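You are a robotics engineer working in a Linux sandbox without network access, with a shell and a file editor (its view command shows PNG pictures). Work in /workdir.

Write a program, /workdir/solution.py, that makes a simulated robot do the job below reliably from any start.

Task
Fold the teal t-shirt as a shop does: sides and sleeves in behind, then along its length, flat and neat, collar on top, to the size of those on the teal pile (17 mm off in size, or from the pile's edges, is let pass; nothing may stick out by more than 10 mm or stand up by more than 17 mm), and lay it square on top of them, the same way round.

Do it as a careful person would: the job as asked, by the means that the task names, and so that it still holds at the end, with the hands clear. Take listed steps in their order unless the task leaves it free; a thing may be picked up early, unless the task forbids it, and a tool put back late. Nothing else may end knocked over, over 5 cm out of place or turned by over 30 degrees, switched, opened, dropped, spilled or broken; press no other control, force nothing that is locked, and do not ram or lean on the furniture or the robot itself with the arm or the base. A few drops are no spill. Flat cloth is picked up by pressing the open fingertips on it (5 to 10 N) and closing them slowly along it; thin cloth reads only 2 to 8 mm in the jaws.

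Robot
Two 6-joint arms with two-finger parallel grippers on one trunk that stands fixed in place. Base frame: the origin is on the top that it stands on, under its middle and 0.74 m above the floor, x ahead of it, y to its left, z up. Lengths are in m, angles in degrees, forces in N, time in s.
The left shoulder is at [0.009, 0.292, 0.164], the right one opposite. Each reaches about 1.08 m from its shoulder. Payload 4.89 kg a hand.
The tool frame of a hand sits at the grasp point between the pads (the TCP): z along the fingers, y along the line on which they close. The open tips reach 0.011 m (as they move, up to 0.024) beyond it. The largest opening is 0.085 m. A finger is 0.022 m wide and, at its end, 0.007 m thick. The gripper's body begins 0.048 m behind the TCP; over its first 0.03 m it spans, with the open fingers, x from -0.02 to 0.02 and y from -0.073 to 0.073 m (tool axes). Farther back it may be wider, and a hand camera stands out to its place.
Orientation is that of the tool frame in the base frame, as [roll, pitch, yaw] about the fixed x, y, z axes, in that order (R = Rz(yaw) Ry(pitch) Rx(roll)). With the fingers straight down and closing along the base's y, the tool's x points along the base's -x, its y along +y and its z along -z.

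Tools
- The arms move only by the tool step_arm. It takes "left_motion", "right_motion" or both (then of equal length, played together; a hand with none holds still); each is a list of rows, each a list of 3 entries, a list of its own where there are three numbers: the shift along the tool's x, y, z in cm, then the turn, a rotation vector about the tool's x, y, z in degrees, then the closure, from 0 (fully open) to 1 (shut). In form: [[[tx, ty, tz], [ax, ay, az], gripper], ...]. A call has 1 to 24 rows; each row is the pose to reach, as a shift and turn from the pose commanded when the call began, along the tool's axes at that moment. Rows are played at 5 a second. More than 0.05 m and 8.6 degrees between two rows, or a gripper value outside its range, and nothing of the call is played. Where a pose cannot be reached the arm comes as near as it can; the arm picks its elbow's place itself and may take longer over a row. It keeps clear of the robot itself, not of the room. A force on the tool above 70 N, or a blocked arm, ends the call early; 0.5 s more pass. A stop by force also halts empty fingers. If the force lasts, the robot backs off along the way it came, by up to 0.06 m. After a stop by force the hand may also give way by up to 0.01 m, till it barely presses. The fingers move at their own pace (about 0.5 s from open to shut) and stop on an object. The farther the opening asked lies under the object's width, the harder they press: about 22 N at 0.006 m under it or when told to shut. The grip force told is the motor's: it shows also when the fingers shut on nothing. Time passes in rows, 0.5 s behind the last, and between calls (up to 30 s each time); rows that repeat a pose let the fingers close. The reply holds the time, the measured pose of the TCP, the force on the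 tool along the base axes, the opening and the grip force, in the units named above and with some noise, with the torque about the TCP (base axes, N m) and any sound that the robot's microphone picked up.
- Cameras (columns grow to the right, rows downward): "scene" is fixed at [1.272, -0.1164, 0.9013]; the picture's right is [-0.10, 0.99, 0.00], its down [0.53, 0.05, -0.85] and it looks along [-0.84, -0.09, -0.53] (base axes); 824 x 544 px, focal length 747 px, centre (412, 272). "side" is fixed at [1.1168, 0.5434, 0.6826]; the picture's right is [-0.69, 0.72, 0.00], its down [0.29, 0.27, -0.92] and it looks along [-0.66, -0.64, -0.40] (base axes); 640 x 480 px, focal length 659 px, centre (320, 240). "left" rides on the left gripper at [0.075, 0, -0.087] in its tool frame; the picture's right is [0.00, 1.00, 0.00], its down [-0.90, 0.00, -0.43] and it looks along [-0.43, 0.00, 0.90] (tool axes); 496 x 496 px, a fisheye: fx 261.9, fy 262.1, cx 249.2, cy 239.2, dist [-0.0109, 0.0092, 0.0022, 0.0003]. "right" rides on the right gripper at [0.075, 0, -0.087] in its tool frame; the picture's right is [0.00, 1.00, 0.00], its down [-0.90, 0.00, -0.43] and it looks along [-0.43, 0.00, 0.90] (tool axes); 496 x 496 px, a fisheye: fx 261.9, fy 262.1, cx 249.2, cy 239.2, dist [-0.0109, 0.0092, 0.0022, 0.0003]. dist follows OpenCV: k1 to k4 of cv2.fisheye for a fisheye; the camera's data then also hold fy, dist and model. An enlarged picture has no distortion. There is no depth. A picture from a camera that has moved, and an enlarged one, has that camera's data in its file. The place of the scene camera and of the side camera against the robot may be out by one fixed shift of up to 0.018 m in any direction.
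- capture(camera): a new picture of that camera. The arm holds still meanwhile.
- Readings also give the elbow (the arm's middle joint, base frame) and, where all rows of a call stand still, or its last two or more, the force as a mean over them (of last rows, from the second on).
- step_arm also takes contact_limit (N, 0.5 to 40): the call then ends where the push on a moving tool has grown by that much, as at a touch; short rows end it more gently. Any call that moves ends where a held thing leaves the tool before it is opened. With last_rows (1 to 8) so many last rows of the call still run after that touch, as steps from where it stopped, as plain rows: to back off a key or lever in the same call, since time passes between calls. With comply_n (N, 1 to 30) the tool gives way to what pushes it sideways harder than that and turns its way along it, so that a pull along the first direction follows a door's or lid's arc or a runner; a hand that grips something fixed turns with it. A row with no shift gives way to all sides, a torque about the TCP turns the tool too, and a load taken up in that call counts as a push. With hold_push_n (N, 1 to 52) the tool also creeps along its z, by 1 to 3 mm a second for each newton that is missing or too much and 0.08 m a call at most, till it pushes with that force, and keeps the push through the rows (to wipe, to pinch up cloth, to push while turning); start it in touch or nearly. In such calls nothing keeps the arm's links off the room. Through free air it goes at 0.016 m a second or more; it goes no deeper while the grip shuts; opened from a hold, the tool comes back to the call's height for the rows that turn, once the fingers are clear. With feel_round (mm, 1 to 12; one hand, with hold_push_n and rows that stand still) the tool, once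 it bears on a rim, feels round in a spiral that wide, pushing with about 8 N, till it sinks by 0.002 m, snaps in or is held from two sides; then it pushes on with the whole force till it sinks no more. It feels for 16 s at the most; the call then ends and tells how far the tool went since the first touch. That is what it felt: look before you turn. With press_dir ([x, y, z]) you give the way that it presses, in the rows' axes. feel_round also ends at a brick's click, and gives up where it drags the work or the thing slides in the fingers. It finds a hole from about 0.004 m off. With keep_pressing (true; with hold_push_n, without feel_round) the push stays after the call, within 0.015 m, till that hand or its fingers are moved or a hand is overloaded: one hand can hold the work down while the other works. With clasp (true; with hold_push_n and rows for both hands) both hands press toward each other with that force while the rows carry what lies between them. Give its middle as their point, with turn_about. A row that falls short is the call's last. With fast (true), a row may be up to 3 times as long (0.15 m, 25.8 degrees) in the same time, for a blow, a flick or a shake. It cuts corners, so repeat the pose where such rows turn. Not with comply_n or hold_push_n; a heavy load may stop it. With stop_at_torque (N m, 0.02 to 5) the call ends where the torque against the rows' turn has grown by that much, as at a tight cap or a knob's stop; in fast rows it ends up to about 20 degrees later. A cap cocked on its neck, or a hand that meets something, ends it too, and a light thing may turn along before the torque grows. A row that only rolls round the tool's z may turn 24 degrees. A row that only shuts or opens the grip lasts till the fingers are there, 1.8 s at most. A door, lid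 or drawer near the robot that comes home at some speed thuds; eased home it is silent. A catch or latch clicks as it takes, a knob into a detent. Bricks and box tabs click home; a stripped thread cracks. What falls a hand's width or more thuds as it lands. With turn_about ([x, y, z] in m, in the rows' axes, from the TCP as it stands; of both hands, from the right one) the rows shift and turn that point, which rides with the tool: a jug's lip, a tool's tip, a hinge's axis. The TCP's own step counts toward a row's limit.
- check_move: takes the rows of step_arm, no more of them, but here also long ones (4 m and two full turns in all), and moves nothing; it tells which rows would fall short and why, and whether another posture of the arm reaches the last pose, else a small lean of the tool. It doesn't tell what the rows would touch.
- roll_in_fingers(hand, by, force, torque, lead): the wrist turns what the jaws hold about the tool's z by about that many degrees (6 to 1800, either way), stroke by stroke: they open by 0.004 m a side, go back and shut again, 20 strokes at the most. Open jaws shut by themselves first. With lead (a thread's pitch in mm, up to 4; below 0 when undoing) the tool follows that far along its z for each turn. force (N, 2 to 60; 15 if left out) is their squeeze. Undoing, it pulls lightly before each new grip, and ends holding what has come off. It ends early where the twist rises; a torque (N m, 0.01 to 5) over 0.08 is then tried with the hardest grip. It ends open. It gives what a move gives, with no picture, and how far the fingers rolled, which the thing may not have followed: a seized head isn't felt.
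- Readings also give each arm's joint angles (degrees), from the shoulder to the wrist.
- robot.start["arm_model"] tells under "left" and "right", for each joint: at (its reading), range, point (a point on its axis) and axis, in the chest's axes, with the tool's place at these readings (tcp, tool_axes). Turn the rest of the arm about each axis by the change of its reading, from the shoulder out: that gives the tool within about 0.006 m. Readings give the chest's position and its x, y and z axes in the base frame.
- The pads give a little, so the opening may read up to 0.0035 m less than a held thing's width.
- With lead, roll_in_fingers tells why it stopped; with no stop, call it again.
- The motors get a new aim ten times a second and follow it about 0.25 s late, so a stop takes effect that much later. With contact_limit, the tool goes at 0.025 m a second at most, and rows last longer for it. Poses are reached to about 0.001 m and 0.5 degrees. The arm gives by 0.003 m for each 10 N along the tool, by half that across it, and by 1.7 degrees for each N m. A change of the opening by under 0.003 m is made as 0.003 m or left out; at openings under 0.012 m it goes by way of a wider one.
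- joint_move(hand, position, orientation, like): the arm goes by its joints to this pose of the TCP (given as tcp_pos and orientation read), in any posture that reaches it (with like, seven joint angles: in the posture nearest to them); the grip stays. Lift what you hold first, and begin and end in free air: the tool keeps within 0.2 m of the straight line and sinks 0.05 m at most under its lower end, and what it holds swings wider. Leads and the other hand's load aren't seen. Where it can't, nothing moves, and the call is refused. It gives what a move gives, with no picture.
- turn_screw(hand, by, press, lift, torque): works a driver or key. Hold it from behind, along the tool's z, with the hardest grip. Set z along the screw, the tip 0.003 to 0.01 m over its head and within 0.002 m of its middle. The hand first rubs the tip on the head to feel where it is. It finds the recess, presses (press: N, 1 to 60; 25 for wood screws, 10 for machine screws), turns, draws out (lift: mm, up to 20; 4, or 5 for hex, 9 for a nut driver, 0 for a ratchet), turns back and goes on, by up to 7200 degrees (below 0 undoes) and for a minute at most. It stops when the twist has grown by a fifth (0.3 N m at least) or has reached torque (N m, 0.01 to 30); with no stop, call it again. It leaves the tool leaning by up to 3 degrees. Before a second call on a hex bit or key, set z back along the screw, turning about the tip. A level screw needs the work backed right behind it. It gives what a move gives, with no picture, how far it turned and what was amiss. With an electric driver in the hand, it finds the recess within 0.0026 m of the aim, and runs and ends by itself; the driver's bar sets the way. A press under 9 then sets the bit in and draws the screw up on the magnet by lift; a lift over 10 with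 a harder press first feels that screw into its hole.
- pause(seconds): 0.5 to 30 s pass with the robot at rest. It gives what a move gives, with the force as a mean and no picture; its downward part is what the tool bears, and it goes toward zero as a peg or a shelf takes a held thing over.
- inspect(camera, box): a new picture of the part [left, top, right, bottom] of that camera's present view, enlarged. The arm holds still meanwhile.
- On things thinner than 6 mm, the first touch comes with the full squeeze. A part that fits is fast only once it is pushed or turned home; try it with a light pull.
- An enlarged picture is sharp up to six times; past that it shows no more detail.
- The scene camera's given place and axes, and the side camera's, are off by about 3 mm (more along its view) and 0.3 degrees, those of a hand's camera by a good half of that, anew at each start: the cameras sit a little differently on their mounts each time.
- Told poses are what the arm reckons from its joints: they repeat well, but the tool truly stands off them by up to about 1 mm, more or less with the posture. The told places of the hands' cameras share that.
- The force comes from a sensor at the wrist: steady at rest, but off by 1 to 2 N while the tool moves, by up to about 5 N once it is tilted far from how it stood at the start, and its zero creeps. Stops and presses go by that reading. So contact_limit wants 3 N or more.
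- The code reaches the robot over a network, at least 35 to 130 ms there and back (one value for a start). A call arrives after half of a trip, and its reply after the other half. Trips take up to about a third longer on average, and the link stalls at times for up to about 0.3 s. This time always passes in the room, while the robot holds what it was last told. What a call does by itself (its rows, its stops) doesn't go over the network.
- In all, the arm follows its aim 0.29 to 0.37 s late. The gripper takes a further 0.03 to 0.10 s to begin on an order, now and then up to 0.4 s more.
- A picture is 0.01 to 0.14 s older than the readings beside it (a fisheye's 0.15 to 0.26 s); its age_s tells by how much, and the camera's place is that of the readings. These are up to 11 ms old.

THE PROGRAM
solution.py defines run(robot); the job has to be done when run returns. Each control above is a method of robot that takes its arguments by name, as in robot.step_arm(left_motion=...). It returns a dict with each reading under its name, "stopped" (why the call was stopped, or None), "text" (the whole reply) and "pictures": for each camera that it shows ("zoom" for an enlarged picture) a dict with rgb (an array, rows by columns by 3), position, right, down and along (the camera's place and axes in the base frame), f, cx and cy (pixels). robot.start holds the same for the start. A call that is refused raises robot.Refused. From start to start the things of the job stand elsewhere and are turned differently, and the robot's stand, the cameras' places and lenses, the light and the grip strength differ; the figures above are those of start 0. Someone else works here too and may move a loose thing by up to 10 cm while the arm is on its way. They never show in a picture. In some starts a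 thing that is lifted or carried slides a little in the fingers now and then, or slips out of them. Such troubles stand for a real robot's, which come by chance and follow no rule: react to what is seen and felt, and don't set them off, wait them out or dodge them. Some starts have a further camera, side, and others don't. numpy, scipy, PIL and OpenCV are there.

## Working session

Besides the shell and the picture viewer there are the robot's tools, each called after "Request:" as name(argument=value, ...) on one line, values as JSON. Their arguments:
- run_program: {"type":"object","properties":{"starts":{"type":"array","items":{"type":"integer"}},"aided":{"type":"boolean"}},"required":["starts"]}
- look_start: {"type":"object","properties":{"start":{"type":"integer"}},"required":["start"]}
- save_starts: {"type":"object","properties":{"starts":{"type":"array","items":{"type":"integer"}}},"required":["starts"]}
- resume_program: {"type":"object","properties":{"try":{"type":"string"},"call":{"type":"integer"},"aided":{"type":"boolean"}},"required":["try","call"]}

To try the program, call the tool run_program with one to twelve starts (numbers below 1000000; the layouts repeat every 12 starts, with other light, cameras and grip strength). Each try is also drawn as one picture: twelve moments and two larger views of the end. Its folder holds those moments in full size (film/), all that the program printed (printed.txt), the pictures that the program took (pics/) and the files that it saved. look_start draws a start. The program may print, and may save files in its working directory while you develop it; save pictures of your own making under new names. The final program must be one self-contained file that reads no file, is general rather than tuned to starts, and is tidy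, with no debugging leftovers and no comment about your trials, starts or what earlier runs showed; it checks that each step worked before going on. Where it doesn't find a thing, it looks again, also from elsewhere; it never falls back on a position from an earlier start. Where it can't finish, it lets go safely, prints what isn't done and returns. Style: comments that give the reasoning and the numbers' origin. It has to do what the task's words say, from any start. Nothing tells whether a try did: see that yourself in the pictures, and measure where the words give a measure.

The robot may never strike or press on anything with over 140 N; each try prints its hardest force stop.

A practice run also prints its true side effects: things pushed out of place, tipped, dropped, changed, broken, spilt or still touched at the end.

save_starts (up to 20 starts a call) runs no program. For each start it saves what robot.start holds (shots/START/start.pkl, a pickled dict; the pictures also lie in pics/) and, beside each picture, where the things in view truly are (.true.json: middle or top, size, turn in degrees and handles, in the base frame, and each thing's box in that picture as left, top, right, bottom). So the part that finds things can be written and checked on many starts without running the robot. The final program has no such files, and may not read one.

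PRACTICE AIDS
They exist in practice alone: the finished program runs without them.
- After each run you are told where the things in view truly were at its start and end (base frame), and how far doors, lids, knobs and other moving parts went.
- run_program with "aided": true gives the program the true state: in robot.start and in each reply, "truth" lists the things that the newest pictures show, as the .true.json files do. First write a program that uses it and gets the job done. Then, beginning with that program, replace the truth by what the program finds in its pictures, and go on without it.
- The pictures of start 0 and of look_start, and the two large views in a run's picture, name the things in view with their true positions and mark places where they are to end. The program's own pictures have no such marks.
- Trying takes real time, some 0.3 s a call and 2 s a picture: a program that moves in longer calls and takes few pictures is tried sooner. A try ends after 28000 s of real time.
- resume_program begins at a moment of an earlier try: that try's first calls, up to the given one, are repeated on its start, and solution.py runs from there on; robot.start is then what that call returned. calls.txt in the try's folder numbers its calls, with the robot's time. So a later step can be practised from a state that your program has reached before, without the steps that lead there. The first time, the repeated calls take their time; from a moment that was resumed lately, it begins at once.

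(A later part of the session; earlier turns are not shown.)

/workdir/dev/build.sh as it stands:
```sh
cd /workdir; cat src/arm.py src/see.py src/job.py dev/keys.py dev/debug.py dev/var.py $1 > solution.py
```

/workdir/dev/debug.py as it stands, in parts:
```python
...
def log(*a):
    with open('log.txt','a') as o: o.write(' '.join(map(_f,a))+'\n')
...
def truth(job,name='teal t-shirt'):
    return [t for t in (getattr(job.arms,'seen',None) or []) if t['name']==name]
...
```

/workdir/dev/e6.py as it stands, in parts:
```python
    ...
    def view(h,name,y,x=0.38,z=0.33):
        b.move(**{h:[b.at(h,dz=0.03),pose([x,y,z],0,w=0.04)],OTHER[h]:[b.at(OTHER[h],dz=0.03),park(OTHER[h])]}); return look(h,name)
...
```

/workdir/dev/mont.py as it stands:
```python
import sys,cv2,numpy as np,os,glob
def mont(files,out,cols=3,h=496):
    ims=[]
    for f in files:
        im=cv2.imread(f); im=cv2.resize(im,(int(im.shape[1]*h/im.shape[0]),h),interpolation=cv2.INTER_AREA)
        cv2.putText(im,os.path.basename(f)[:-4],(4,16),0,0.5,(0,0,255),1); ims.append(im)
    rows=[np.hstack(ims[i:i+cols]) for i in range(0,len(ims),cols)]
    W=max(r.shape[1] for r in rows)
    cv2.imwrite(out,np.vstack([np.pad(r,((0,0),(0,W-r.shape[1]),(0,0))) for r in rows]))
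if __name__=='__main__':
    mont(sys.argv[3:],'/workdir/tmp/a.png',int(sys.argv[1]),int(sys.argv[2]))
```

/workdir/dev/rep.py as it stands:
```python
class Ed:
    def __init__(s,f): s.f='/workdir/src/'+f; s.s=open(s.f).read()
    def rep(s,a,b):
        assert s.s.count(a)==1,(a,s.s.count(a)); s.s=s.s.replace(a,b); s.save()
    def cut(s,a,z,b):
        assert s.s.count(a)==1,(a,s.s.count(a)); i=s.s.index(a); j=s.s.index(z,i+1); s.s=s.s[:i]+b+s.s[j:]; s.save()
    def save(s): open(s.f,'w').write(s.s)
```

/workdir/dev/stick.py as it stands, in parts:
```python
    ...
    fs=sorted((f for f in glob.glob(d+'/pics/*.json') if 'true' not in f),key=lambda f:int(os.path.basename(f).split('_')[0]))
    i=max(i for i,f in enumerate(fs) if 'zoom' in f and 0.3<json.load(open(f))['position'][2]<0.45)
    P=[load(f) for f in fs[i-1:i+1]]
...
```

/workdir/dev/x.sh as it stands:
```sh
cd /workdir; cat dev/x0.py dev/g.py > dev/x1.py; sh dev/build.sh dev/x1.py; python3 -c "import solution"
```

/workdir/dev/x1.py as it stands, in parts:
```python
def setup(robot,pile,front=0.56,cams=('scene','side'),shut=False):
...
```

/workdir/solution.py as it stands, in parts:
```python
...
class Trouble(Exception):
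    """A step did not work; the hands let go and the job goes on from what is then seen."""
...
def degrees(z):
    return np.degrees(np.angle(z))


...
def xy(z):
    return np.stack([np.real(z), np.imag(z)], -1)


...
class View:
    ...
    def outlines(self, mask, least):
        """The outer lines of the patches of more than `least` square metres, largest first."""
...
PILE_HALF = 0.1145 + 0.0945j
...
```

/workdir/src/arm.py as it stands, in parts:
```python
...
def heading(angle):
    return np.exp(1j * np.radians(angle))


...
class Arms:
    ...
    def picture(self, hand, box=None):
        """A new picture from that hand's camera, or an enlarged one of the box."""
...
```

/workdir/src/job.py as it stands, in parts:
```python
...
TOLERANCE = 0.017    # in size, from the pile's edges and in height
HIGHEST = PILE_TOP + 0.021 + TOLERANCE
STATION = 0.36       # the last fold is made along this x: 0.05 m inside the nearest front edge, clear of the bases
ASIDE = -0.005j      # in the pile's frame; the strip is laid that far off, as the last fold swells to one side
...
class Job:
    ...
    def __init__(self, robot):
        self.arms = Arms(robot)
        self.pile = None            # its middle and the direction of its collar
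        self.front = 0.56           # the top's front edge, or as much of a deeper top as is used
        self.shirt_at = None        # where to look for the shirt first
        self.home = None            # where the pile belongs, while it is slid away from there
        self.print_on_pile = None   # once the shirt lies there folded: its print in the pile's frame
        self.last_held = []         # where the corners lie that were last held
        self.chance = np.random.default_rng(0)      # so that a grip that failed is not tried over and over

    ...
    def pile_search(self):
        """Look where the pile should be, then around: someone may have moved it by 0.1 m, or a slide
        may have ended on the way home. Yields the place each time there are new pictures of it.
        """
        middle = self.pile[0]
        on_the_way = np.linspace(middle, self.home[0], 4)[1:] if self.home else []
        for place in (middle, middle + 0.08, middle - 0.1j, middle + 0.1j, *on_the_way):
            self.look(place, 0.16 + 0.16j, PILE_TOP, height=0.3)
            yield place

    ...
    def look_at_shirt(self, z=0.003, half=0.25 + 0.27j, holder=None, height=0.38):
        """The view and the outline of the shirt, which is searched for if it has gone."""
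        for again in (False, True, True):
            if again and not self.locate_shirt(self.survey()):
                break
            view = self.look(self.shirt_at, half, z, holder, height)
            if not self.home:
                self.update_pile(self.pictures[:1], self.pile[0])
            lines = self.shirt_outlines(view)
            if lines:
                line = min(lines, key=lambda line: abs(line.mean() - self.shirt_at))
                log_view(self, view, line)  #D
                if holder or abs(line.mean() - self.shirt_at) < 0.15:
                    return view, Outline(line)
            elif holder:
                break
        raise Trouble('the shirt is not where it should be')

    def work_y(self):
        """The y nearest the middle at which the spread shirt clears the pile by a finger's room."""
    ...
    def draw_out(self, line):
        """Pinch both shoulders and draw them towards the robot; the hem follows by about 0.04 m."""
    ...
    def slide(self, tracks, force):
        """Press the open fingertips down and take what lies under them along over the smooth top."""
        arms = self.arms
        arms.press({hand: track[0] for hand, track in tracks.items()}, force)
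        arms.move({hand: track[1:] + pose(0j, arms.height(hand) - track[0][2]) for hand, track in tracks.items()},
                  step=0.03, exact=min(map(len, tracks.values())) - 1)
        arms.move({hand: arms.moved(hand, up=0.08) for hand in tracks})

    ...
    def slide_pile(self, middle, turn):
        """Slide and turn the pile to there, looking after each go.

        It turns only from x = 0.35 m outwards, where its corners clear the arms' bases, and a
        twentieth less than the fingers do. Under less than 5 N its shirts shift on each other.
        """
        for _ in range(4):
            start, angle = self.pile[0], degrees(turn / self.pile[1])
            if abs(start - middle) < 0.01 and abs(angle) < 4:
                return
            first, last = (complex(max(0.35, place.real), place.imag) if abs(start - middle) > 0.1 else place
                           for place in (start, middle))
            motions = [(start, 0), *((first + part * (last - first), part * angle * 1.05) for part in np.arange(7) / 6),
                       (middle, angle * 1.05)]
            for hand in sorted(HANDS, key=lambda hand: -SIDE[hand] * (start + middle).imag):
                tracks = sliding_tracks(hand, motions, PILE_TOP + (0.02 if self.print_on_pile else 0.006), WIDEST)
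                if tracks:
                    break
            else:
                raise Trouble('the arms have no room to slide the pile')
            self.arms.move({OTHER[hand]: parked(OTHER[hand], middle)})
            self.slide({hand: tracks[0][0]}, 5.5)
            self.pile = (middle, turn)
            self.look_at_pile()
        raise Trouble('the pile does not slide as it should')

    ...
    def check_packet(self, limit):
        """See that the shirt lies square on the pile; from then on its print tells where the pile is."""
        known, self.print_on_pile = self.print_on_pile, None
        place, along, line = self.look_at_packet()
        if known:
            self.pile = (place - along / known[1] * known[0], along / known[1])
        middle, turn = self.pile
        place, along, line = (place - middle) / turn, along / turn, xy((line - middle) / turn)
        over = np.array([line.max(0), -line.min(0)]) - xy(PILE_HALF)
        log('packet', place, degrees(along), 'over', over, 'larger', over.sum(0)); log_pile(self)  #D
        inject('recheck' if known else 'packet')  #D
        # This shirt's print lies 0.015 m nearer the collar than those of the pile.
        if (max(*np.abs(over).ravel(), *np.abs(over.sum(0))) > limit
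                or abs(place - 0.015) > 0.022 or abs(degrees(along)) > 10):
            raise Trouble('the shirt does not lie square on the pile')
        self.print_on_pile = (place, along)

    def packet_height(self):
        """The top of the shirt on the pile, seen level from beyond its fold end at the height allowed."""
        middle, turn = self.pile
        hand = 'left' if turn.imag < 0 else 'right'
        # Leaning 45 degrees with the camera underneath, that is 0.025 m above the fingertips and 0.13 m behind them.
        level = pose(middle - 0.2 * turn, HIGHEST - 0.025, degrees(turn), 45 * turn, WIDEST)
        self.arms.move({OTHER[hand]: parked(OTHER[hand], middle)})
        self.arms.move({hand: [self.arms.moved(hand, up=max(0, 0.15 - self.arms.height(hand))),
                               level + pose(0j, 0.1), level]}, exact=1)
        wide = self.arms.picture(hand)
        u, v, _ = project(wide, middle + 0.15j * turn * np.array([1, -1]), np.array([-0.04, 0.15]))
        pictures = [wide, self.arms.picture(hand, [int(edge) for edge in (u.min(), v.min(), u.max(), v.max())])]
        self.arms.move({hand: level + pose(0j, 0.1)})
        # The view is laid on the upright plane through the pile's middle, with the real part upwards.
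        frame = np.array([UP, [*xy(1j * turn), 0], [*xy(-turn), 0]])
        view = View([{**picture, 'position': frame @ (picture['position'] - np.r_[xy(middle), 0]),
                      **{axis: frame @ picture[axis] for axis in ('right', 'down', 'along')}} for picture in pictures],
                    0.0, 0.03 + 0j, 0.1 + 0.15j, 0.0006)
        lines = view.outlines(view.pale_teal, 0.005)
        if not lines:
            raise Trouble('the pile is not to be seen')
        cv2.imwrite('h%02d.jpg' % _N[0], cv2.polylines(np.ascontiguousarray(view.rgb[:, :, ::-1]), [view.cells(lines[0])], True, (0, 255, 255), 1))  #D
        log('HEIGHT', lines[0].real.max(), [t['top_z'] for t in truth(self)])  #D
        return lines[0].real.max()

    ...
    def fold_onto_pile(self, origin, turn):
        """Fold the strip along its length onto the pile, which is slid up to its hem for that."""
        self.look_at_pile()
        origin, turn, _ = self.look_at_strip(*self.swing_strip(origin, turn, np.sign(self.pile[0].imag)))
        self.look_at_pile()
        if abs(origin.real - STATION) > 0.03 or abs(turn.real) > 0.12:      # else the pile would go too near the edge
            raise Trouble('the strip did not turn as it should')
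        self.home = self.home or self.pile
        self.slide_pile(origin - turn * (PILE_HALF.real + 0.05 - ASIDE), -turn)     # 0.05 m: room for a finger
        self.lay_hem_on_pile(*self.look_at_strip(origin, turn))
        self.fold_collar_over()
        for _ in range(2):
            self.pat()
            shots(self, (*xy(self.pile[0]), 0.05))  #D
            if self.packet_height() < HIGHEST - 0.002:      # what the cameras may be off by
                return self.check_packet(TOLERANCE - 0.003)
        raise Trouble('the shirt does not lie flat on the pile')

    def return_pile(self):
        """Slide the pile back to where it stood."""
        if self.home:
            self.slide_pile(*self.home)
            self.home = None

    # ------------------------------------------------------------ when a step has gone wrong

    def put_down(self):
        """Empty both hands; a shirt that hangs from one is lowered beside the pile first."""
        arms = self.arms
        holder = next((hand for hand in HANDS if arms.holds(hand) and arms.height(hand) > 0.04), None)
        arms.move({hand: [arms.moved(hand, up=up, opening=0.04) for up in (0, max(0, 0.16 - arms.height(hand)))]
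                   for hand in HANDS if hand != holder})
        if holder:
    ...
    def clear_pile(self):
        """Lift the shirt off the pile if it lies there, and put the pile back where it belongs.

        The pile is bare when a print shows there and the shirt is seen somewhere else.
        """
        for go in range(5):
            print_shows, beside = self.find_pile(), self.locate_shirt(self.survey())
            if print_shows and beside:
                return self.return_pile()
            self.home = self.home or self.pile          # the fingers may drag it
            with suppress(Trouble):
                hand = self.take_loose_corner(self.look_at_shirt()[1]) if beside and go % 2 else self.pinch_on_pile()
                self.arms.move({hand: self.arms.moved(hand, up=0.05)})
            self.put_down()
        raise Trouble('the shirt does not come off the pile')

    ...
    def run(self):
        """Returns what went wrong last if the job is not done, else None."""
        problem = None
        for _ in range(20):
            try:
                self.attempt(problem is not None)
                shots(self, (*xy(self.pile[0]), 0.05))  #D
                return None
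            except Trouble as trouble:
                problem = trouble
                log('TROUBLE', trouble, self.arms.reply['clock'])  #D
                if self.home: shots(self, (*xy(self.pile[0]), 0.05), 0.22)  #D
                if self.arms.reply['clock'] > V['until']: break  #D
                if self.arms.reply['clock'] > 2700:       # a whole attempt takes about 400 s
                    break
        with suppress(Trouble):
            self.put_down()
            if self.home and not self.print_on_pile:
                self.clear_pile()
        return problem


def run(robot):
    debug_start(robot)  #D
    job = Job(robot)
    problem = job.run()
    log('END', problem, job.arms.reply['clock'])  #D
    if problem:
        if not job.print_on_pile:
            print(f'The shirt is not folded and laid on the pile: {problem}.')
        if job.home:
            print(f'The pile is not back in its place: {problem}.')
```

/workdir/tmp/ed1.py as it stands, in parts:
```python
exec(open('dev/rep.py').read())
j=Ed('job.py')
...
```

View /workdir/tmp/a.png

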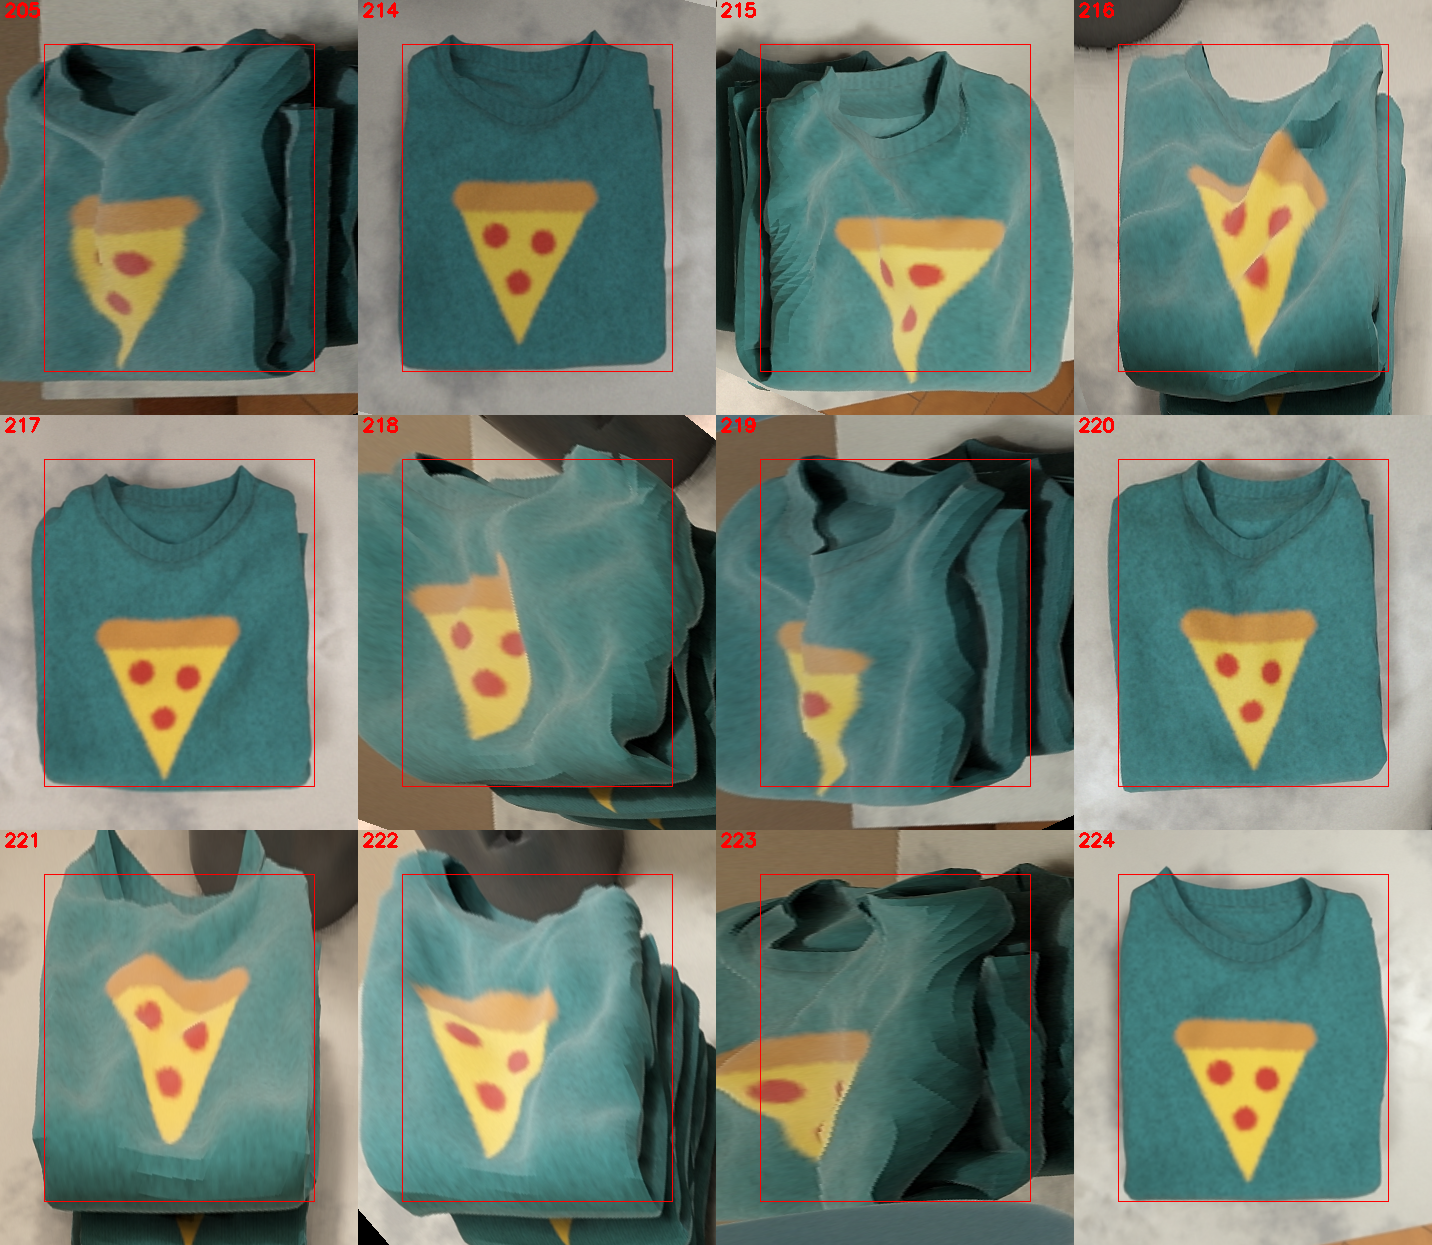

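```bash
cd /workdir && cp solution.py old/solution_044.py && cp -r src old/src_044 && cat > tmp/ed.py <<'E'
exec(open('dev/rep.py').read())
j=Ed('job.py')
j.rep('''HIGHEST = ''','''STICK_OUT = 0.01     # the most that any part may
HIGHEST = ''')
j.rep('''        self.home = None            # where the pile belongs, while it is slid away from there
''','''        self.home = None            # where the pile belongs
        self.away = False           # whether it has been slid away from there
''')
j.rep('''4)[1:] if self.home else []''','''4)[1:] if self.away else []''')
j.rep('''            if not self.home:
                self.update_pile''','''            if not self.away:
                self.update_pile''')
j.rep('''        self.home = self.home or self.pile
        self.slide_pile''','''        self.borrow_pile()
        self.slide_pile''')
j.rep('''            self.home = self.home or self.pile          # the fingers may drag it''','''            self.borrow_pile()          # the fingers may drag it''')
j.cut('''    def return_pile(self):''','''    # ------------------------------------------------------------ when a step''','''    def borrow_pile(self):
        """Note where the pile has to go back to: where it first stood, unless someone has moved it since."""
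        if not self.away and (self.home is None or abs(self.pile[0] - self.home[0]) > 0.02):
            self.home = self.pile
        self.away = True

    def return_pile(self):
        """Slide the pile back to where it stood."""
        if self.away:
            self.slide_pile(*self.home)
            self.away = False

''')
j.rep('''            if self.home and not self.print_on_pile:''','''            if self.away and not self.print_on_pile:''')
j.rep('''        if job.home:''','''        if job.away:''')
j.rep('''                if self.home: shots''','''                if self.away: shots''')
j.rep('''        twentieth less than the fingers do. Under less than 5 N its shirts shift on each other.
        """
        for _ in range(4):
            start, angle = self.pile[0], degrees(turn / self.pile[1])
            if abs(start - middle) < 0.01 and abs(angle) < 4:
''','''        twentieth less than the fingers do. Under less than 5 N its shirts shift on each other. With
        the folded shirt on it, each go may rumple that: then 0.02 m and 8 degrees are near enough.
        """
        slack = 2 if self.print_on_pile else 1
        for _ in range(4):
            start, angle = self.pile[0], degrees(turn / self.pile[1])
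            if abs(start - middle) < 0.01 * slack and abs(angle) < 4 * slack:
''')
j.cut('''        place, along, line = (place - middle) / turn, along / turn, xy(''','''        log('packet\'''','''        place, along, line = (place - middle) / turn, along / turn, (line - middle) / turn
        over = np.array([xy(line).max(0), -xy(line).min(0)]) - xy(PILE_HALF)
        edges = [(line / outward).real for outward in (1j, -1j, -1)]        # both sides and the fold
        bulge = max(edge.max() - np.median(edge[edge > 0.07]) for edge in edges)
''')
j.rep(''''larger', over.sum(0));''',''''larger', over.sum(0), 'bulge', bulge);''')
j.rep('''        # This shirt's print lies''','''        if max(bulge, over.max()) > STICK_OUT:
            raise Trouble('a part of the shirt sticks out')
        # This shirt's print lies''')
j.rep('''        lines = view.outlines(view.pale_teal, 0.005)
''','''        # Seen level, the print has nearly the hue of the wall that shows above it, but it is brighter.
        height, amid = view.grid.real, np.abs(view.grid.imag) < 0.07
        wall = np.percentile(view.rgb[amid & (np.abs(height - HIGHEST - 0.015) < 0.005)], 98, axis=0)
        bright = amid & (height < HIGHEST + 0.01) & (view.rgb > 1.08 * wall)[..., :2].any(-1)
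        lines = view.outlines(view.pale_teal | bright, 0.005)
''')
E
python3 tmp/ed.py && grep -n "\.home" src/job.py && cat dev/x0.py && sed -i 's/    out=\[\]/    out=[(L\/o).real.max()-np.median((L\/o).real[(L\/o).real>0.07]) for o in(1j,-1j,-1)]/' dev/stick.py && sed -i "s/0.3<json.load(open(f))\['position'\]\[2\]<0.45/abs(json.load(open(f))['position'][2]-0.411)<0.012 and json.load(open(f))['along'][2]<-0.8/" dev/stick.py && python3 dev/stick.py; sh dev/build.sh; python3 dev/dry.py 0 9 | tail -4; sed -n '155,176p;362,380p' runs/044_start1009/calls.txt
```

```text
58:        self.home = None            # where the pile belongs
106:        on_the_way = np.linspace(middle, self.home[0], 4)[1:] if self.away else []
680:        if not self.away and (self.home is None or abs(self.pile[0] - self.home[0]) > 0.02):
681:            self.home = self.pile
687:            self.slide_pile(*self.home)
def setup(robot,pile,front=0.56,cams=('scene','side'),shut=False):
    V.update(variants(robot)); V['scoop']=1
    j=Job(robot); j.pile=j.home=pile; j.front=front
    if shut:
        for h in HANDS: j.arms.pose[h][6]=0
    for c in cams:
        try: _CAMS[c]=j.arms.picture(c)
        except robot.Refused: pass
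    return j
def run(robot):
    try: go(robot)
    except Exception: log(traceback.format_exc())
start1008 over [-2  6  2 -3] stick [11  3  4 11  3  1]
start1009 over [-14  -2   5   4] stick [4 3 4 4 3 1]
start1010 over [ 2  2 -1 -6] stick [5 2 1 4 2 1]
start1011 over [-8 -5  7  2] stick [4 4 3 4 2 2]
start1012 over [ 7 -2  0 -3] stick [3 3 5 2 3 2]
start1013 over [-6 -6  4 -2] stick [2 3 6 2 2 2]
start1014 over [ 5  5  4 -5] stick [4 4 2 3 4 1]
start1015 over [ 7 -7  1 -3] stick [3 3 7 3 2 3]
start1016 over [ -4 -11   6  11] stick [1 7 3 1 4 1]
start1017 over [ 0 -4  6  8] stick [5 6 4 4 5 1]
start1018 over [-4  4  2 -2] stick [3 3 2 3 2 1]
start1019 over [ 2 -3 -2  1] stick [3 2 3 3 2 1]
start205 over [ 3  2 -4 -7] stick [2 4 2 2 4 2]
start214 over [ 7  2 -2 -5] stick [2 2 3 1 2 1]
start215 over [-6  7  1 -5] stick [5 4 1 4 3 1]
start216 over [-12   0   4  -4] stick [2 6 4 2 6 2]
start217 over [-7  8  3 -3] stick [4 3 4 3 3 2]
start218 over [ 7  1 -3  4] stick [2 4 4 1 3 3]
start219 over [  0   4  -4 -13] stick [5 2 2 4 2 2]
start220 over [-1  6  3 -2] stick [6 8 5 3 8 4]
start221 over [ 0  8  0 -6] stick [6 1 2 5 1 1]
start222 over [-2  6 -1 -2] stick [8 6 5 6 5 1]
start223 over [ 4  3 -6 -5] stick [3 4 2 2 4 1]
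start224 over [ 3 -2 -1 -2] stick [2 5 2 1 5 1]
== 9 sim 229 cpu 4.0
slid ((0.140 -0.160 0.014 -0.003 -34.0 0.002 0.040) (0.485 -0.160 0.008 -65.0 0.000 0.000 0.040)) 0.360-0.435j 90.0
slid ((0.214 0.226 0.052 -58.9 -12.4 20.6 0.085)) 0.355+0.114j 77.8
slid ((0.355 0.114 0.066 18.9 -22.7 -7.776 0.085)) 0.214+0.226j -77.8
155 303.0 s step_arm
156 307.0 s step_arm
157 307.1 s capture
158 307.2 s inspect
159 308.6 s step_arm
160 312.9 s step_arm
161 313.0 s capture
162 313.1 s inspect
163 314.3 s step_arm
164 317.7 s step_arm
165 318.7 s step_arm
166 319.6 s step_arm
167 320.6 s step_arm
168 321.6 s step_arm
169 322.6 s step_arm
170 326.2 s step_arm
171 327.4 s step_arm
172 329.3 s step_arm
173 329.4 s capture
174 329.5 s inspect
175 330.9 s step_arm
176 332.1 s step_arm
362 685.9 s capture
363 686.1 s inspect
364 687.5 s step_arm
365 691.5 s step_arm
366 691.6 s capture
367 691.7 s inspect
368 693.0 s step_arm
369 696.3 s step_arm
370 697.3 s step_arm
371 698.3 s step_arm
372 699.3 s step_arm
373 700.3 s step_arm
374 703.8 s step_arm
375 705.0 s step_arm
376 706.8 s step_arm
377 706.9 s capture
378 707.0 s inspect
379 708.3 s step_arm
380 711.1 s step_arm
```

```bash
cd /workdir && python3 - <<'E'
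exec(open('dev/rep.py').read())
j=Ed('job.py')
j.rep("self.slide({hand: tracks[0][0]}, 5.5)","self.slide({hand: tracks[0][0]}, PUSH)")
j.rep("STATION = ","PUSH = 5.5\nSTATION = ")
E
cat > dev/g.py <<'E'
def go(robot):
    global PUSH
    PUSH=11
    j=setup(robot,(0.36-0.114j,-1j),cams=())
    j.arms.picture('right')
    t=max(truth(j,'folded teal t-shirt'),key=lambda t:t['centre'][2]); j.pile=(complex(*t['centre'][:2]),heading(t['yaw']+90))
    j.home=(0.381-0.301j,heading(185)); j.away=True
    global STICK_OUT
    STICK_OUT=1
    j.check_packet(1)
    j.return_pile()
E
sh dev/x.sh
```

```text
(no output)
```

Request:
resume_program(try="044_start1009", call=365, aided=true)

```text
start 1009: the program ran to its end; ended at 712 s after 19 calls; force stops 0; side effects: none; picture: runs/045_start1009/film.png
truly, at the start (base frame, m): teal t-shirt middle [0.229, -0.058, 0.032], its own corners (two of the hem, then the upper outer ends) [[0.301, -0.009, 0.002], [0.238, -0.058, 0.002], [0.144, 0.012, 0.001], [0.312, -0.102, 0.001]], the middle of its top edge [0.136, -0.07, 0.002], 20% lying open; folded teal t-shirt middle [0.381, -0.301, 0.031], turned 95.0 degrees; folded teal t-shirt middle [0.369, -0.308, 0.01], turned 92.0 degrees
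truly, at the end (base frame, m): teal t-shirt middle [0.405, -0.301, 0.053], its own corners (two of the hem, then the upper outer ends) [[0.329, -0.333, 0.052], [0.33, -0.283, 0.05], [0.338, -0.298, 0.047], [0.416, -0.293, 0.055]], the middle of its top edge [0.285, -0.326, 0.043], 29% lying open; folded teal t-shirt middle [0.387, -0.303, 0.031], turned 98.0 degrees; folded teal t-shirt middle [0.376, -0.312, 0.01], turned 95.0 degrees
```

```bash
cd /workdir && grep -v "^EDGES" runs/045_start1009/log.txt | cut -c1-220; python3 dev/mont.py 3 500 runs/045_start1009/v*.jpg
```

```text
  step 2 t 692.8 real 1614  err 0.001 (r (0.447 -0.121 0.324) [-0.4, 0.3, -0.3] 0.0409) top (0.078)
TRUTH view 1 t 692.8 ((0.393 -0.181 0.052) (0.342 -0.176 0.050) (0.358 -0.168 0.047) (0.358 -0.091 0.054)) (0.383 -0.224 0.043) top 0.078 open 0.290 rect (0.195 0.187)
FINAL top 0.078 corners (0.084+0.086j -0.111+0.091j -0.113-0.096j 0.101-0.088j) own (0.061+0.024j 0.054-0.027j 0.047-0.010j -0.030-0.006j) pile moved -0.000+0.000j
packet 0.005+0.002j 3.062 over ((-0.006 0.004) (0.005 -0.001)) larger (-0.001 0.003) bulge 0.003
pile 0.366-0.121j -87.0 (((0.366 -0.121 0.031) -87.0) ((0.371 -0.132 0.010) -90.0))
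  step 1 t 694.3 real 1617  err 0.001 (l (0.420 0.500 0.324) [0.5, -0.4, 0.0] 0.0403) top (0.078)
  step 11 t 697.5 real 1620  err 0.001 (r (0.366 -0.121 0.071) [0.3, 0.1, 0.1] 0.0851) top (0.076)
  step 1 t 698.5 real 1623  err 0.001 (r (0.366 -0.121 0.069) [0.3, 0.0, 1.1] 0.0851) top (0.076)
  step 1 t 699.4 real 1627  err 0.001 (r (0.366 -0.121 0.066) [0.3, -0.1, 1.3] 0.0851) top (0.076)
  step 1 t 700.4 real 1631  err 0.001 (r (0.366 -0.121 0.065) [0.4, -0.3, 1.7] 0.0851) top (0.076)
  step 1 t 701.4 real 1636  err 0.001 (r (0.367 -0.121 0.063) [0.2, -0.4, 3.3] 0.0851) top (0.076)
  step 1 t 702.4 real 1640  err 0.002 (r (0.367 -0.121 0.062) [-0.5, -0.3, 6.0] 0.0855) top (0.076)
  step 1 t 703.4 real 1644  err 0.003 (r (0.366 -0.120 0.061) [-1.5, -0.3, 9.4] 0.0855) top (0.076)
  step 1 t 704.3 real 1648  err 0.005 (r (0.366 -0.120 0.060) [-2.2, -0.8, 13.1] 0.0861) top (0.076)
  step 14 t 707.9 real 1669  err 0.004 (r (0.382 -0.300 0.059) [-0.8, 3.1, 11.5] 0.0868) top (0.077)
  step 2 t 709.1 real 1674 stopped in row 2 (right hand): the held thing left the tool; the commanded pose is now the measured one err 0.001 (r (0.382 -0.301 0.135) [-0.6, 0.2, -0.3] 0.0851) top (0.077)
TEXT ()
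  step 1 t 710.1 real 1675  err 0.001 (r (0.381 -0.301 0.136) [-0.4, 0.1, -0.3] 0.0851) top (0.077)
  step 5 t 712.0 real 1676  err 0.000 (r (0.461 -0.301 0.324) [-0.3, 0.6, -0.6] 0.0399) top (0.077)
TRUTH view 2 t 712.0 ((0.329 -0.333 0.052) (0.330 -0.283 0.050) (0.338 -0.298 0.047) (0.416 -0.293 0.055)) (0.285 -0.326 0.043) top 0.077 open 0.290 rect (0.186 0.215)
FINAL top 0.077 corners (-0.109+0.091j -0.114-0.095j 0.101-0.088j 0.084+0.083j) own (0.062+0.022j 0.054-0.028j 0.048-0.012j -0.030-0.006j) pile moved -0.006+0.003j
packet 0.005+0.002j 3.062 over ((-0.008 0.005) (0.007 0.002)) larger (-0.001 0.007) bulge 0.007
pile 0.382-0.299j -174.4 (((0.387 -0.303 0.031) 188.0) ((0.376 -0.312 0.010) 185.0))
pile 0.382-0.299j -174.4 (((0.387 -0.303 0.031) 188.0) ((0.376 -0.312 0.010) 185.0))
```

View /workdir/tmp/a.png

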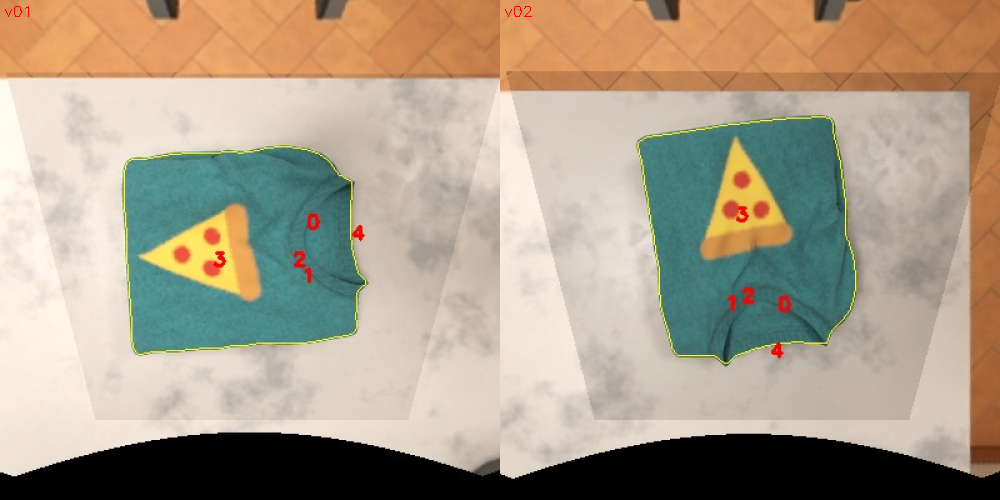

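```bash
cd /workdir && sed -i 's/PUSH=11/PUSH=5.5/' dev/g.py && sh dev/x.sh
```

```text
(no output)
```

Request:
resume_program(try="044_start1009", call=365, aided=true)

```text
start 1009: the program ran to its end; ended at 737 s after 40 calls; force stops 0; side effects: none; picture: runs/046_start1009/film.png
truly, at the start (base frame, m): teal t-shirt middle [0.229, -0.058, 0.032], its own corners (two of the hem, then the upper outer ends) [[0.301, -0.009, 0.002], [0.238, -0.058, 0.002], [0.144, 0.012, 0.001], [0.312, -0.102, 0.001]], the middle of its top edge [0.136, -0.07, 0.002], 20% lying open; folded teal t-shirt middle [0.381, -0.301, 0.031], turned 95.0 degrees; folded teal t-shirt middle [0.369, -0.308, 0.01], turned 92.0 degrees
truly, at the end (base frame, m): teal t-shirt middle [0.415, -0.292, 0.054], its own corners (two of the hem, then the upper outer ends) [[0.353, -0.343, 0.051], [0.341, -0.294, 0.05], [0.352, -0.307, 0.049], [0.426, -0.283, 0.056]], the middle of its top edge [0.307, -0.343, 0.043], 29% lying open; folded teal t-shirt middle [0.402, -0.298, 0.031], turned 112.0 degrees; folded teal t-shirt middle [0.394, -0.306, 0.01], turned 110.0 degrees
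```

```bash
cd /workdir && grep -v "^EDGES" runs/046_start1009/log.txt | cut -c1-220 | head -24; sed -i 's/PUSH=5.5/PUSH=8.5/' dev/g.py && sh dev/x.sh
```

```text
  step 2 t 692.8 real 3  err 0.001 (r (0.447 -0.121 0.324) [-0.3, 0.3, -0.3] 0.0409) top (0.078)
TRUTH view 1 t 692.8 ((0.393 -0.181 0.052) (0.342 -0.176 0.050) (0.358 -0.168 0.047) (0.358 -0.091 0.054)) (0.383 -0.224 0.043) top 0.078 open 0.290 rect (0.195 0.187)
FINAL top 0.078 corners (0.084+0.086j -0.111+0.091j -0.113-0.096j 0.101-0.088j) own (0.061+0.024j 0.054-0.027j 0.047-0.010j -0.030-0.006j) pile moved -0.000+0.000j
packet 0.005+0.002j 2.949 over ((-0.006 0.004) (0.005 -0.001)) larger (-0.001 0.003) bulge 0.003
pile 0.366-0.121j -87.0 (((0.366 -0.121 0.031) -87.0) ((0.371 -0.132 0.010) -90.0))
  step 1 t 694.3 real 6  err 0.001 (l (0.420 0.500 0.324) [0.4, -0.2, 0.2] 0.0403) top (0.078)
  step 11 t 697.5 real 9  err 0.001 (r (0.367 -0.121 0.072) [0.1, 0.1, 0.4] 0.0851) top (0.076)
  step 1 t 698.5 real 13  err 0.001 (r (0.367 -0.121 0.068) [-0.1, 0.7, 0.8] 0.0851) top (0.076)
  step 1 t 699.5 real 17  err 0.001 (r (0.367 -0.120 0.065) [-0.1, -0.2, 1.9] 0.0851) top (0.076)
  step 1 t 700.5 real 21  err 0.002 (r (0.367 -0.121 0.063) [-0.3, -0.1, 3.6] 0.0855) top (0.076)
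  step 1 t 701.5 real 26  err 0.002 (r (0.367 -0.120 0.062) [-1.0, -0.7, 6.1] 0.0855) top (0.076)
  step 14 t 705.1 real 50  err 0.002 (r (0.382 -0.300 0.061) [-0.6, 2.6, 6.2] 0.0851) top (0.083)
  step 2 t 706.4 real 56  err 0.001 (r (0.381 -0.301 0.140) [0.0, 0.2, -0.5] 0.0851) top (0.080)
  step 5 t 708.2 real 57  err 0.000 (r (0.461 -0.301 0.324) [-0.5, 0.3, -0.5] 0.0399) top (0.080)
TRUTH view 2 t 708.2 ((0.354 -0.343 0.051) (0.341 -0.295 0.050) (0.353 -0.307 0.047) (0.426 -0.281 0.056)) (0.309 -0.348 0.043) top 0.080 open 0.290 rect (0.186 0.215)
FINAL top 0.080 corners (-0.103+0.091j -0.113-0.095j 0.102-0.087j 0.115+0.058j) own (0.063+0.022j 0.055-0.027j 0.049-0.011j -0.028-0.005j) pile moved -0.021+0.005j
packet 0.005+0.002j 2.949 over ((-0.013 0.003) (0.010 0.003)) larger (-0.003 0.006) bulge 0.008
pile 0.390-0.298j -158.8 (((0.402 -0.297 0.031) 204.0) ((0.395 -0.304 0.010) 201.0))
pile 0.390-0.298j -158.8 (((0.402 -0.297 0.031) 204.0) ((0.395 -0.304 0.010) 201.0))
  step 1 t 709.6 real 60  err 0.001 (l (0.420 0.500 0.324) [0.4, -0.1, -0.1] 0.0403) top (0.080)
  step 8 t 712.4 real 63  err 0.000 (r (0.390 -0.298 0.071) [0.5, 0.4, 0.4] 0.0851) top (0.079)
  step 1 t 713.4 real 66  err 0.001 (r (0.391 -0.298 0.068) [-0.3, 0.1, 0.8] 0.0851) top (0.078)
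  step 1 t 714.4 real 69  err 0.001 (r (0.392 -0.298 0.065) [-0.5, -0.2, 3.2] 0.0851) top (0.078)
  step 1 t 715.4 real 73  err 0.002 (r (0.392 -0.298 0.064) [-1.2, -0.2, 5.0] 0.0851) top (0.078)
```

Request:
resume_program(try="044_start1009", call=365, aided=true)

```text
start 1009: the program ran to its end; ended at 724 s after 28 calls; force stops 0; side effects: none; picture: runs/047_start1009/film.png
truly, at the start (base frame, m): teal t-shirt middle [0.229, -0.058, 0.032], its own corners (two of the hem, then the upper outer ends) [[0.301, -0.009, 0.002], [0.238, -0.058, 0.002], [0.144, 0.012, 0.001], [0.312, -0.102, 0.001]], the middle of its top edge [0.136, -0.07, 0.002], 20% lying open; folded teal t-shirt middle [0.381, -0.301, 0.031], turned 95.0 degrees; folded teal t-shirt middle [0.369, -0.308, 0.01], turned 92.0 degrees
truly, at the end (base frame, m): teal t-shirt middle [0.412, -0.299, 0.054], its own corners (two of the hem, then the upper outer ends) [[0.341, -0.341, 0.051], [0.337, -0.291, 0.05], [0.346, -0.305, 0.048], [0.423, -0.29, 0.055]], the middle of its top edge [0.298, -0.339, 0.043], 29% lying open; folded teal t-shirt middle [0.397, -0.303, 0.031], turned 105.0 degrees; folded teal t-shirt middle [0.387, -0.315, 0.01], turned 103.0 degrees
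```

```bash
cd /workdir && grep -v "^EDGES" runs/047_start1009/log.txt | cut -c1-220 | head -24; grep -h -B1 -A4 -E "step 1[0-9] .*\(.\ \(0\.[0-9]+ -?0\.[0-9]+ 0\.0[56]" runs/043_start21[4-9]/log.txt | grep -E "step 1[0-9]" | cut -c1-140 | head -20
```

```text
  step 2 t 692.8 real 3  err 0.001 (r (0.447 -0.121 0.324) [-0.3, 0.3, -0.3] 0.0409) top (0.078)
TRUTH view 1 t 692.8 ((0.393 -0.181 0.052) (0.342 -0.176 0.050) (0.358 -0.168 0.047) (0.358 -0.091 0.054)) (0.383 -0.224 0.043) top 0.078 open 0.290 rect (0.195 0.187)
FINAL top 0.078 corners (0.084+0.086j -0.111+0.091j -0.113-0.096j 0.101-0.088j) own (0.061+0.024j 0.054-0.027j 0.047-0.010j -0.030-0.006j) pile moved -0.000+0.000j
packet 0.005+0.002j 3.056 over ((-0.006 0.004) (0.005 -0.001)) larger (-0.001 0.003) bulge 0.003
pile 0.366-0.121j -87.0 (((0.366 -0.121 0.031) -87.0) ((0.371 -0.132 0.010) -90.0))
  step 1 t 694.3 real 6  err 0.001 (l (0.420 0.500 0.324) [0.5, -0.4, 0.0] 0.0403) top (0.078)
  step 11 t 697.7 real 10  err 0.001 (r (0.366 -0.120 0.072) [0.1, -0.3, 0.4] 0.0851) top (0.076)
  step 1 t 698.7 real 14  err 0.001 (r (0.367 -0.121 0.068) [-0.3, 0.1, 0.9] 0.0851) top (0.076)
  step 1 t 699.6 real 19  err 0.002 (r (0.367 -0.121 0.065) [0.0, -0.3, 2.0] 0.0851) top (0.076)
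  step 1 t 700.6 real 24  err 0.002 (r (0.367 -0.121 0.063) [-0.4, -0.3, 4.2] 0.0855) top (0.076)
  step 1 t 701.6 real 30  err 0.002 (r (0.367 -0.120 0.062) [-0.7, -0.3, 5.8] 0.0855) top (0.076)
  step 1 t 702.6 real 37  err 0.003 (r (0.367 -0.120 0.061) [-1.3, -0.6, 9.6] 0.0861) top (0.076)
  step 14 t 706.2 real 63  err 0.003 (r (0.383 -0.299 0.060) [-1.0, 2.2, 8.9] 0.0855) top (0.079)
  step 2 t 707.4 real 70  err 0.001 (r (0.381 -0.300 0.137) [-0.2, 0.4, -0.1] 0.0851) top (0.081)
  step 5 t 709.2 real 72  err 0.000 (r (0.461 -0.301 0.324) [-0.4, 0.6, -0.4] 0.0399) top (0.081)
TRUTH view 2 t 709.2 ((0.344 -0.340 0.052) (0.337 -0.291 0.050) (0.348 -0.304 0.047) (0.423 -0.285 0.055)) (0.301 -0.340 0.043) top 0.081 open 0.290 rect (0.186 0.214)
FINAL top 0.081 corners (-0.106+0.090j -0.113-0.096j 0.101-0.087j 0.087+0.082j) own (0.063+0.022j 0.054-0.027j 0.048-0.011j -0.029-0.006j) pile moved -0.016+0.004j
packet 0.005+0.002j 3.056 over ((-0.010 0.007) (0.010 0.003)) larger (0.000 0.010) bulge 0.010
pile 0.387-0.297j -166.0 (((0.397 -0.300 0.031) 198.0) ((0.388 -0.310 0.010) 196.0))
pile 0.387-0.297j -166.0 (((0.397 -0.300 0.031) 198.0) ((0.388 -0.310 0.010) 196.0))
  step 1 t 710.7 real 75  err 0.001 (l (0.420 0.500 0.324) [0.5, -0.3, 0.2] 0.0403) top (0.081)
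  step 8 t 713.5 real 78  err 0.001 (r (0.387 -0.296 0.072) [0.0, -0.3, 0.7] 0.0851) top (0.078)
  step 1 t 714.5 real 83  err 0.001 (r (0.387 -0.296 0.068) [-0.1, 0.3, 1.1] 0.0851) top (0.078)
  step 1 t 715.5 real 88  err 0.001 (r (0.387 -0.296 0.065) [0.1, -0.2, 2.7] 0.0851) top (0.078)
  step 16 t 230.2 real 956  err 0.002 (r (0.370 -0.112 0.050) [0.2, -2.7, 5.5] 0.0856) top (0.038)
  step 12 t 237.3 real 962  err 0.001 (l (0.446 0.257 0.404) [0.5, 0.6, -0.3] 0.0403) (r (0.420 -0.500 0.324) [0.0, 0.2, -0.3] 0.0400) top (
  step 16 t 325.7 real 1357  err 0.002 (r (0.294 -0.272 0.061) [2.2, -0.5, 5.5] 0.0861) top (0.074)
  step 14 t 361.7 real 1585  err 0.002 (r (0.379 -0.283 0.060) [-0.1, 2.8, 8.9] 0.0867) top (0.073)
  step 14 t 681.1 real 2747  err 0.003 (r (0.382 -0.303 0.061) [-1.0, 2.7, 5.1] 0.0855) top (0.078)
  step 15 t 313.1 real 1262  err 0.003 (r (0.308 -0.373 0.062) [3.0, -0.6, 9.0] 0.0857) top (0.073)
  step 14 t 352.4 real 1408  err 0.001 (r (0.365 -0.468 0.061) [-0.2, 2.1, 5.2] 0.0855) top (0.070)grep: warning: stray \ before white space
```

```bash
cd /workdir && sed -i 's/PUSH=8.5/PUSH=16/' dev/g.py && sh dev/x.sh
```

```text
(no output)
```

Request:
resume_program(try="044_start1009", call=365, aided=true)

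```text
start 1009: the program ran to its end; ended at 713 s after 20 calls; force stops 0; side effects: none; picture: runs/048_start1009/film.png
truly, at the start (base frame, m): teal t-shirt middle [0.229, -0.058, 0.032], its own corners (two of the hem, then the upper outer ends) [[0.301, -0.009, 0.002], [0.238, -0.058, 0.002], [0.144, 0.012, 0.001], [0.312, -0.102, 0.001]], the middle of its top edge [0.136, -0.07, 0.002], 20% lying open; folded teal t-shirt middle [0.381, -0.301, 0.031], turned 95.0 degrees; folded teal t-shirt middle [0.369, -0.308, 0.01], turned 92.0 degrees
truly, at the end (base frame, m): teal t-shirt middle [0.405, -0.3, 0.053], its own corners (two of the hem, then the upper outer ends) [[0.329, -0.331, 0.051], [0.33, -0.281, 0.05], [0.339, -0.296, 0.047], [0.416, -0.292, 0.055]], the middle of its top edge [0.285, -0.324, 0.043], 29% lying open; folded teal t-shirt middle [0.387, -0.302, 0.031], turned 97.0 degrees; folded teal t-shirt middle [0.376, -0.31, 0.01], turned 94.0 degrees
```

```bash
cd /workdir && grep -v "^EDGES" runs/048_start1009/log.txt | cut -c1-220 | sed -n 7,30p
```

```text
  step 11 t 697.4 real 10  err 0.001 (r (0.367 -0.121 0.072) [-0.1, 0.1, 0.3] 0.0851) top (0.076)
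  step 1 t 698.4 real 14  err 0.001 (r (0.367 -0.121 0.068) [0.0, -0.1, 1.1] 0.0851) top (0.076)
  step 1 t 699.4 real 18  err 0.001 (r (0.367 -0.120 0.066) [0.2, -0.1, 1.1] 0.0851) top (0.076)
  step 1 t 700.4 real 24  err 0.001 (r (0.367 -0.121 0.065) [0.4, 0.0, 1.9] 0.0851) top (0.076)
  step 1 t 701.4 real 29  err 0.001 (r (0.367 -0.121 0.063) [0.3, -0.4, 4.2] 0.0855) top (0.076)
  step 1 t 702.4 real 35  err 0.002 (r (0.367 -0.120 0.062) [-0.6, -0.3, 6.5] 0.0855) top (0.076)
  step 1 t 703.3 real 42  err 0.003 (r (0.367 -0.120 0.061) [-1.2, -0.4, 9.5] 0.0861) top (0.076)
  step 1 t 704.3 real 50  err 0.005 (r (0.367 -0.120 0.060) [-1.9, -1.0, 13.2] 0.0861) top (0.076)
  step 1 t 705.3 real 58  err 0.006 (r (0.367 -0.120 0.060) [-1.7, -1.1, 16.7] 0.0861) top (0.076)
  step 14 t 708.9 real 85  err 0.005 (r (0.383 -0.300 0.059) [-0.5, 3.4, 14.5] 0.0871) top (0.076)
  step 2 t 710.0 real 90 stopped in row 2 (right hand): the held thing left the tool; the commanded pose is now the measured one err 0.001 (r (0.382 -0.301 0.133) [-0.5, 0.5, -0.5] 0.0851) top (0.077)
TEXT ()
  step 1 t 711.0 real 91  err 0.001 (r (0.381 -0.300 0.133) [-0.1, 0.3, -0.8] 0.0851) top (0.077)
  step 5 t 712.8 real 91  err 0.001 (r (0.461 -0.301 0.324) [-0.2, 0.2, -0.5] 0.0399) top (0.077)
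TRUTH view 2 t 712.8 ((0.329 -0.331 0.051) (0.330 -0.281 0.050) (0.339 -0.296 0.047) (0.416 -0.292 0.055)) (0.285 -0.324 0.043) top 0.077 open 0.290 rect (0.187 0.215)
FINAL top 0.077 corners (-0.110+0.091j -0.114-0.096j 0.101-0.087j 0.085+0.083j) own (0.061+0.022j 0.054-0.028j 0.047-0.012j -0.030-0.006j) pile moved -0.006+0.002j
packet 0.005+0.002j 3.056 over ((-0.007 0.004) (0.007 0.002)) larger (-0.000 0.006) bulge 0.007
pile 0.383-0.299j -174.9 (((0.387 -0.302 0.031) 187.0) ((0.376 -0.310 0.010) 184.0))
pile 0.383-0.299j -174.9 (((0.387 -0.302 0.031) 187.0) ((0.376 -0.310 0.010) 184.0))
```

```bash
cd /workdir && python3 - <<'E'
exec(open('dev/rep.py').read())
j=Ed('job.py')
j.rep("self.slide({hand: tracks[0][0]}, PUSH)","self.slide({hand: tracks[0][0]}, 15 if self.print_on_pile else 5.5)")
j.rep("PUSH = 5.5\n","")
j.cut('''        twentieth less than the fingers do.''','''        slack = ''','''        twentieth less than the fingers do. Under less than 5 N its shirts shift on each other.
        The folded shirt is uneven: both fingertips only grip it from about 12 N on. Each go may still
        rumple it, so with it on top 0.02 m and 8 degrees are near enough.
        """
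''')
E
sed -n '158,177p' runs/044_start1012/calls.txt | tr '\n' ';'; sed -n '112,131p' runs/044_start1008/calls.txt | tr '\n' ';'
cat > dev/g.py <<'E'
def go(robot):
    j=setup(robot,(0.252+0.621j,heading(-4)),cams=())
    j.y=j.work_y(); j.shirt_at=0.4+1j*j.y
    j.draw_out(j.look_at_shirt()[1].points)
    j.look_at_shirt()
E
sh dev/x.sh
```

```text
158 307.7 s step_arm;159 309.7 s step_arm;160 313.3 s step_arm;161 313.4 s capture;162 313.5 s inspect;163 317.5 s step_arm;164 318.5 s step_arm;165 319.4 s step_arm;166 321.3 s step_arm;167 322.7 s step_arm;168 323.6 s step_arm;169 326.1 s step_arm;170 328.1 s step_arm;171 329.1 s step_arm;172 330.9 s step_arm;173 334.2 s step_arm;174 338.8 s step_arm;175 338.9 s capture;176 339.1 s inspect;177 341.6 s step_arm;112 199.7 s step_arm;113 201.6 s step_arm;114 205.4 s step_arm;115 205.4 s capture;116 205.5 s inspect;117 209.8 s step_arm;118 210.6 s step_arm;119 211.4 s step_arm;120 213.7 s step_arm;121 214.9 s step_arm;122 215.8 s step_arm;123 218.0 s step_arm;124 219.3 s step_arm;125 220.1 s step_arm;126 222.4 s step_arm;127 225.1 s step_arm;128 229.3 s step_arm;129 229.4 s capture;130 229.4 s inspect;131 231.2 s step_arm;
```

Request:
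resume_program(try="044_start1012", call=159, aided=true)

```text
start 1012: the program ran to its end; ended at 340 s after 18 calls; force stops 0; side effects: none; picture: runs/049_start1012/film.png
truly, at the start (base frame, m): teal t-shirt middle [0.284, 0.384, 0.032], its own corners (two of the hem, then the upper outer ends) [[0.202, 0.357, 0.002], [0.276, 0.386, 0.002], [0.346, 0.292, 0.001], [0.218, 0.449, 0.001]], the middle of its top edge [0.377, 0.368, 0.002], 20% lying open; folded teal t-shirt middle [0.252, 0.621, 0.031], turned -94.0 degrees; folded teal t-shirt middle [0.262, 0.62, 0.01], turned -96.0 degrees
truly, at the end (base frame, m): teal t-shirt middle [0.289, 0.013, 0.003], its own corners (two of the hem, then the upper outer ends) [[0.501, 0.192, 0.004], [0.521, -0.115, 0.008], [0.206, -0.235, 0.011], [0.171, 0.236, 0.005]], the middle of its top edge [0.092, -0.003, 0.002], 96% lying open
```

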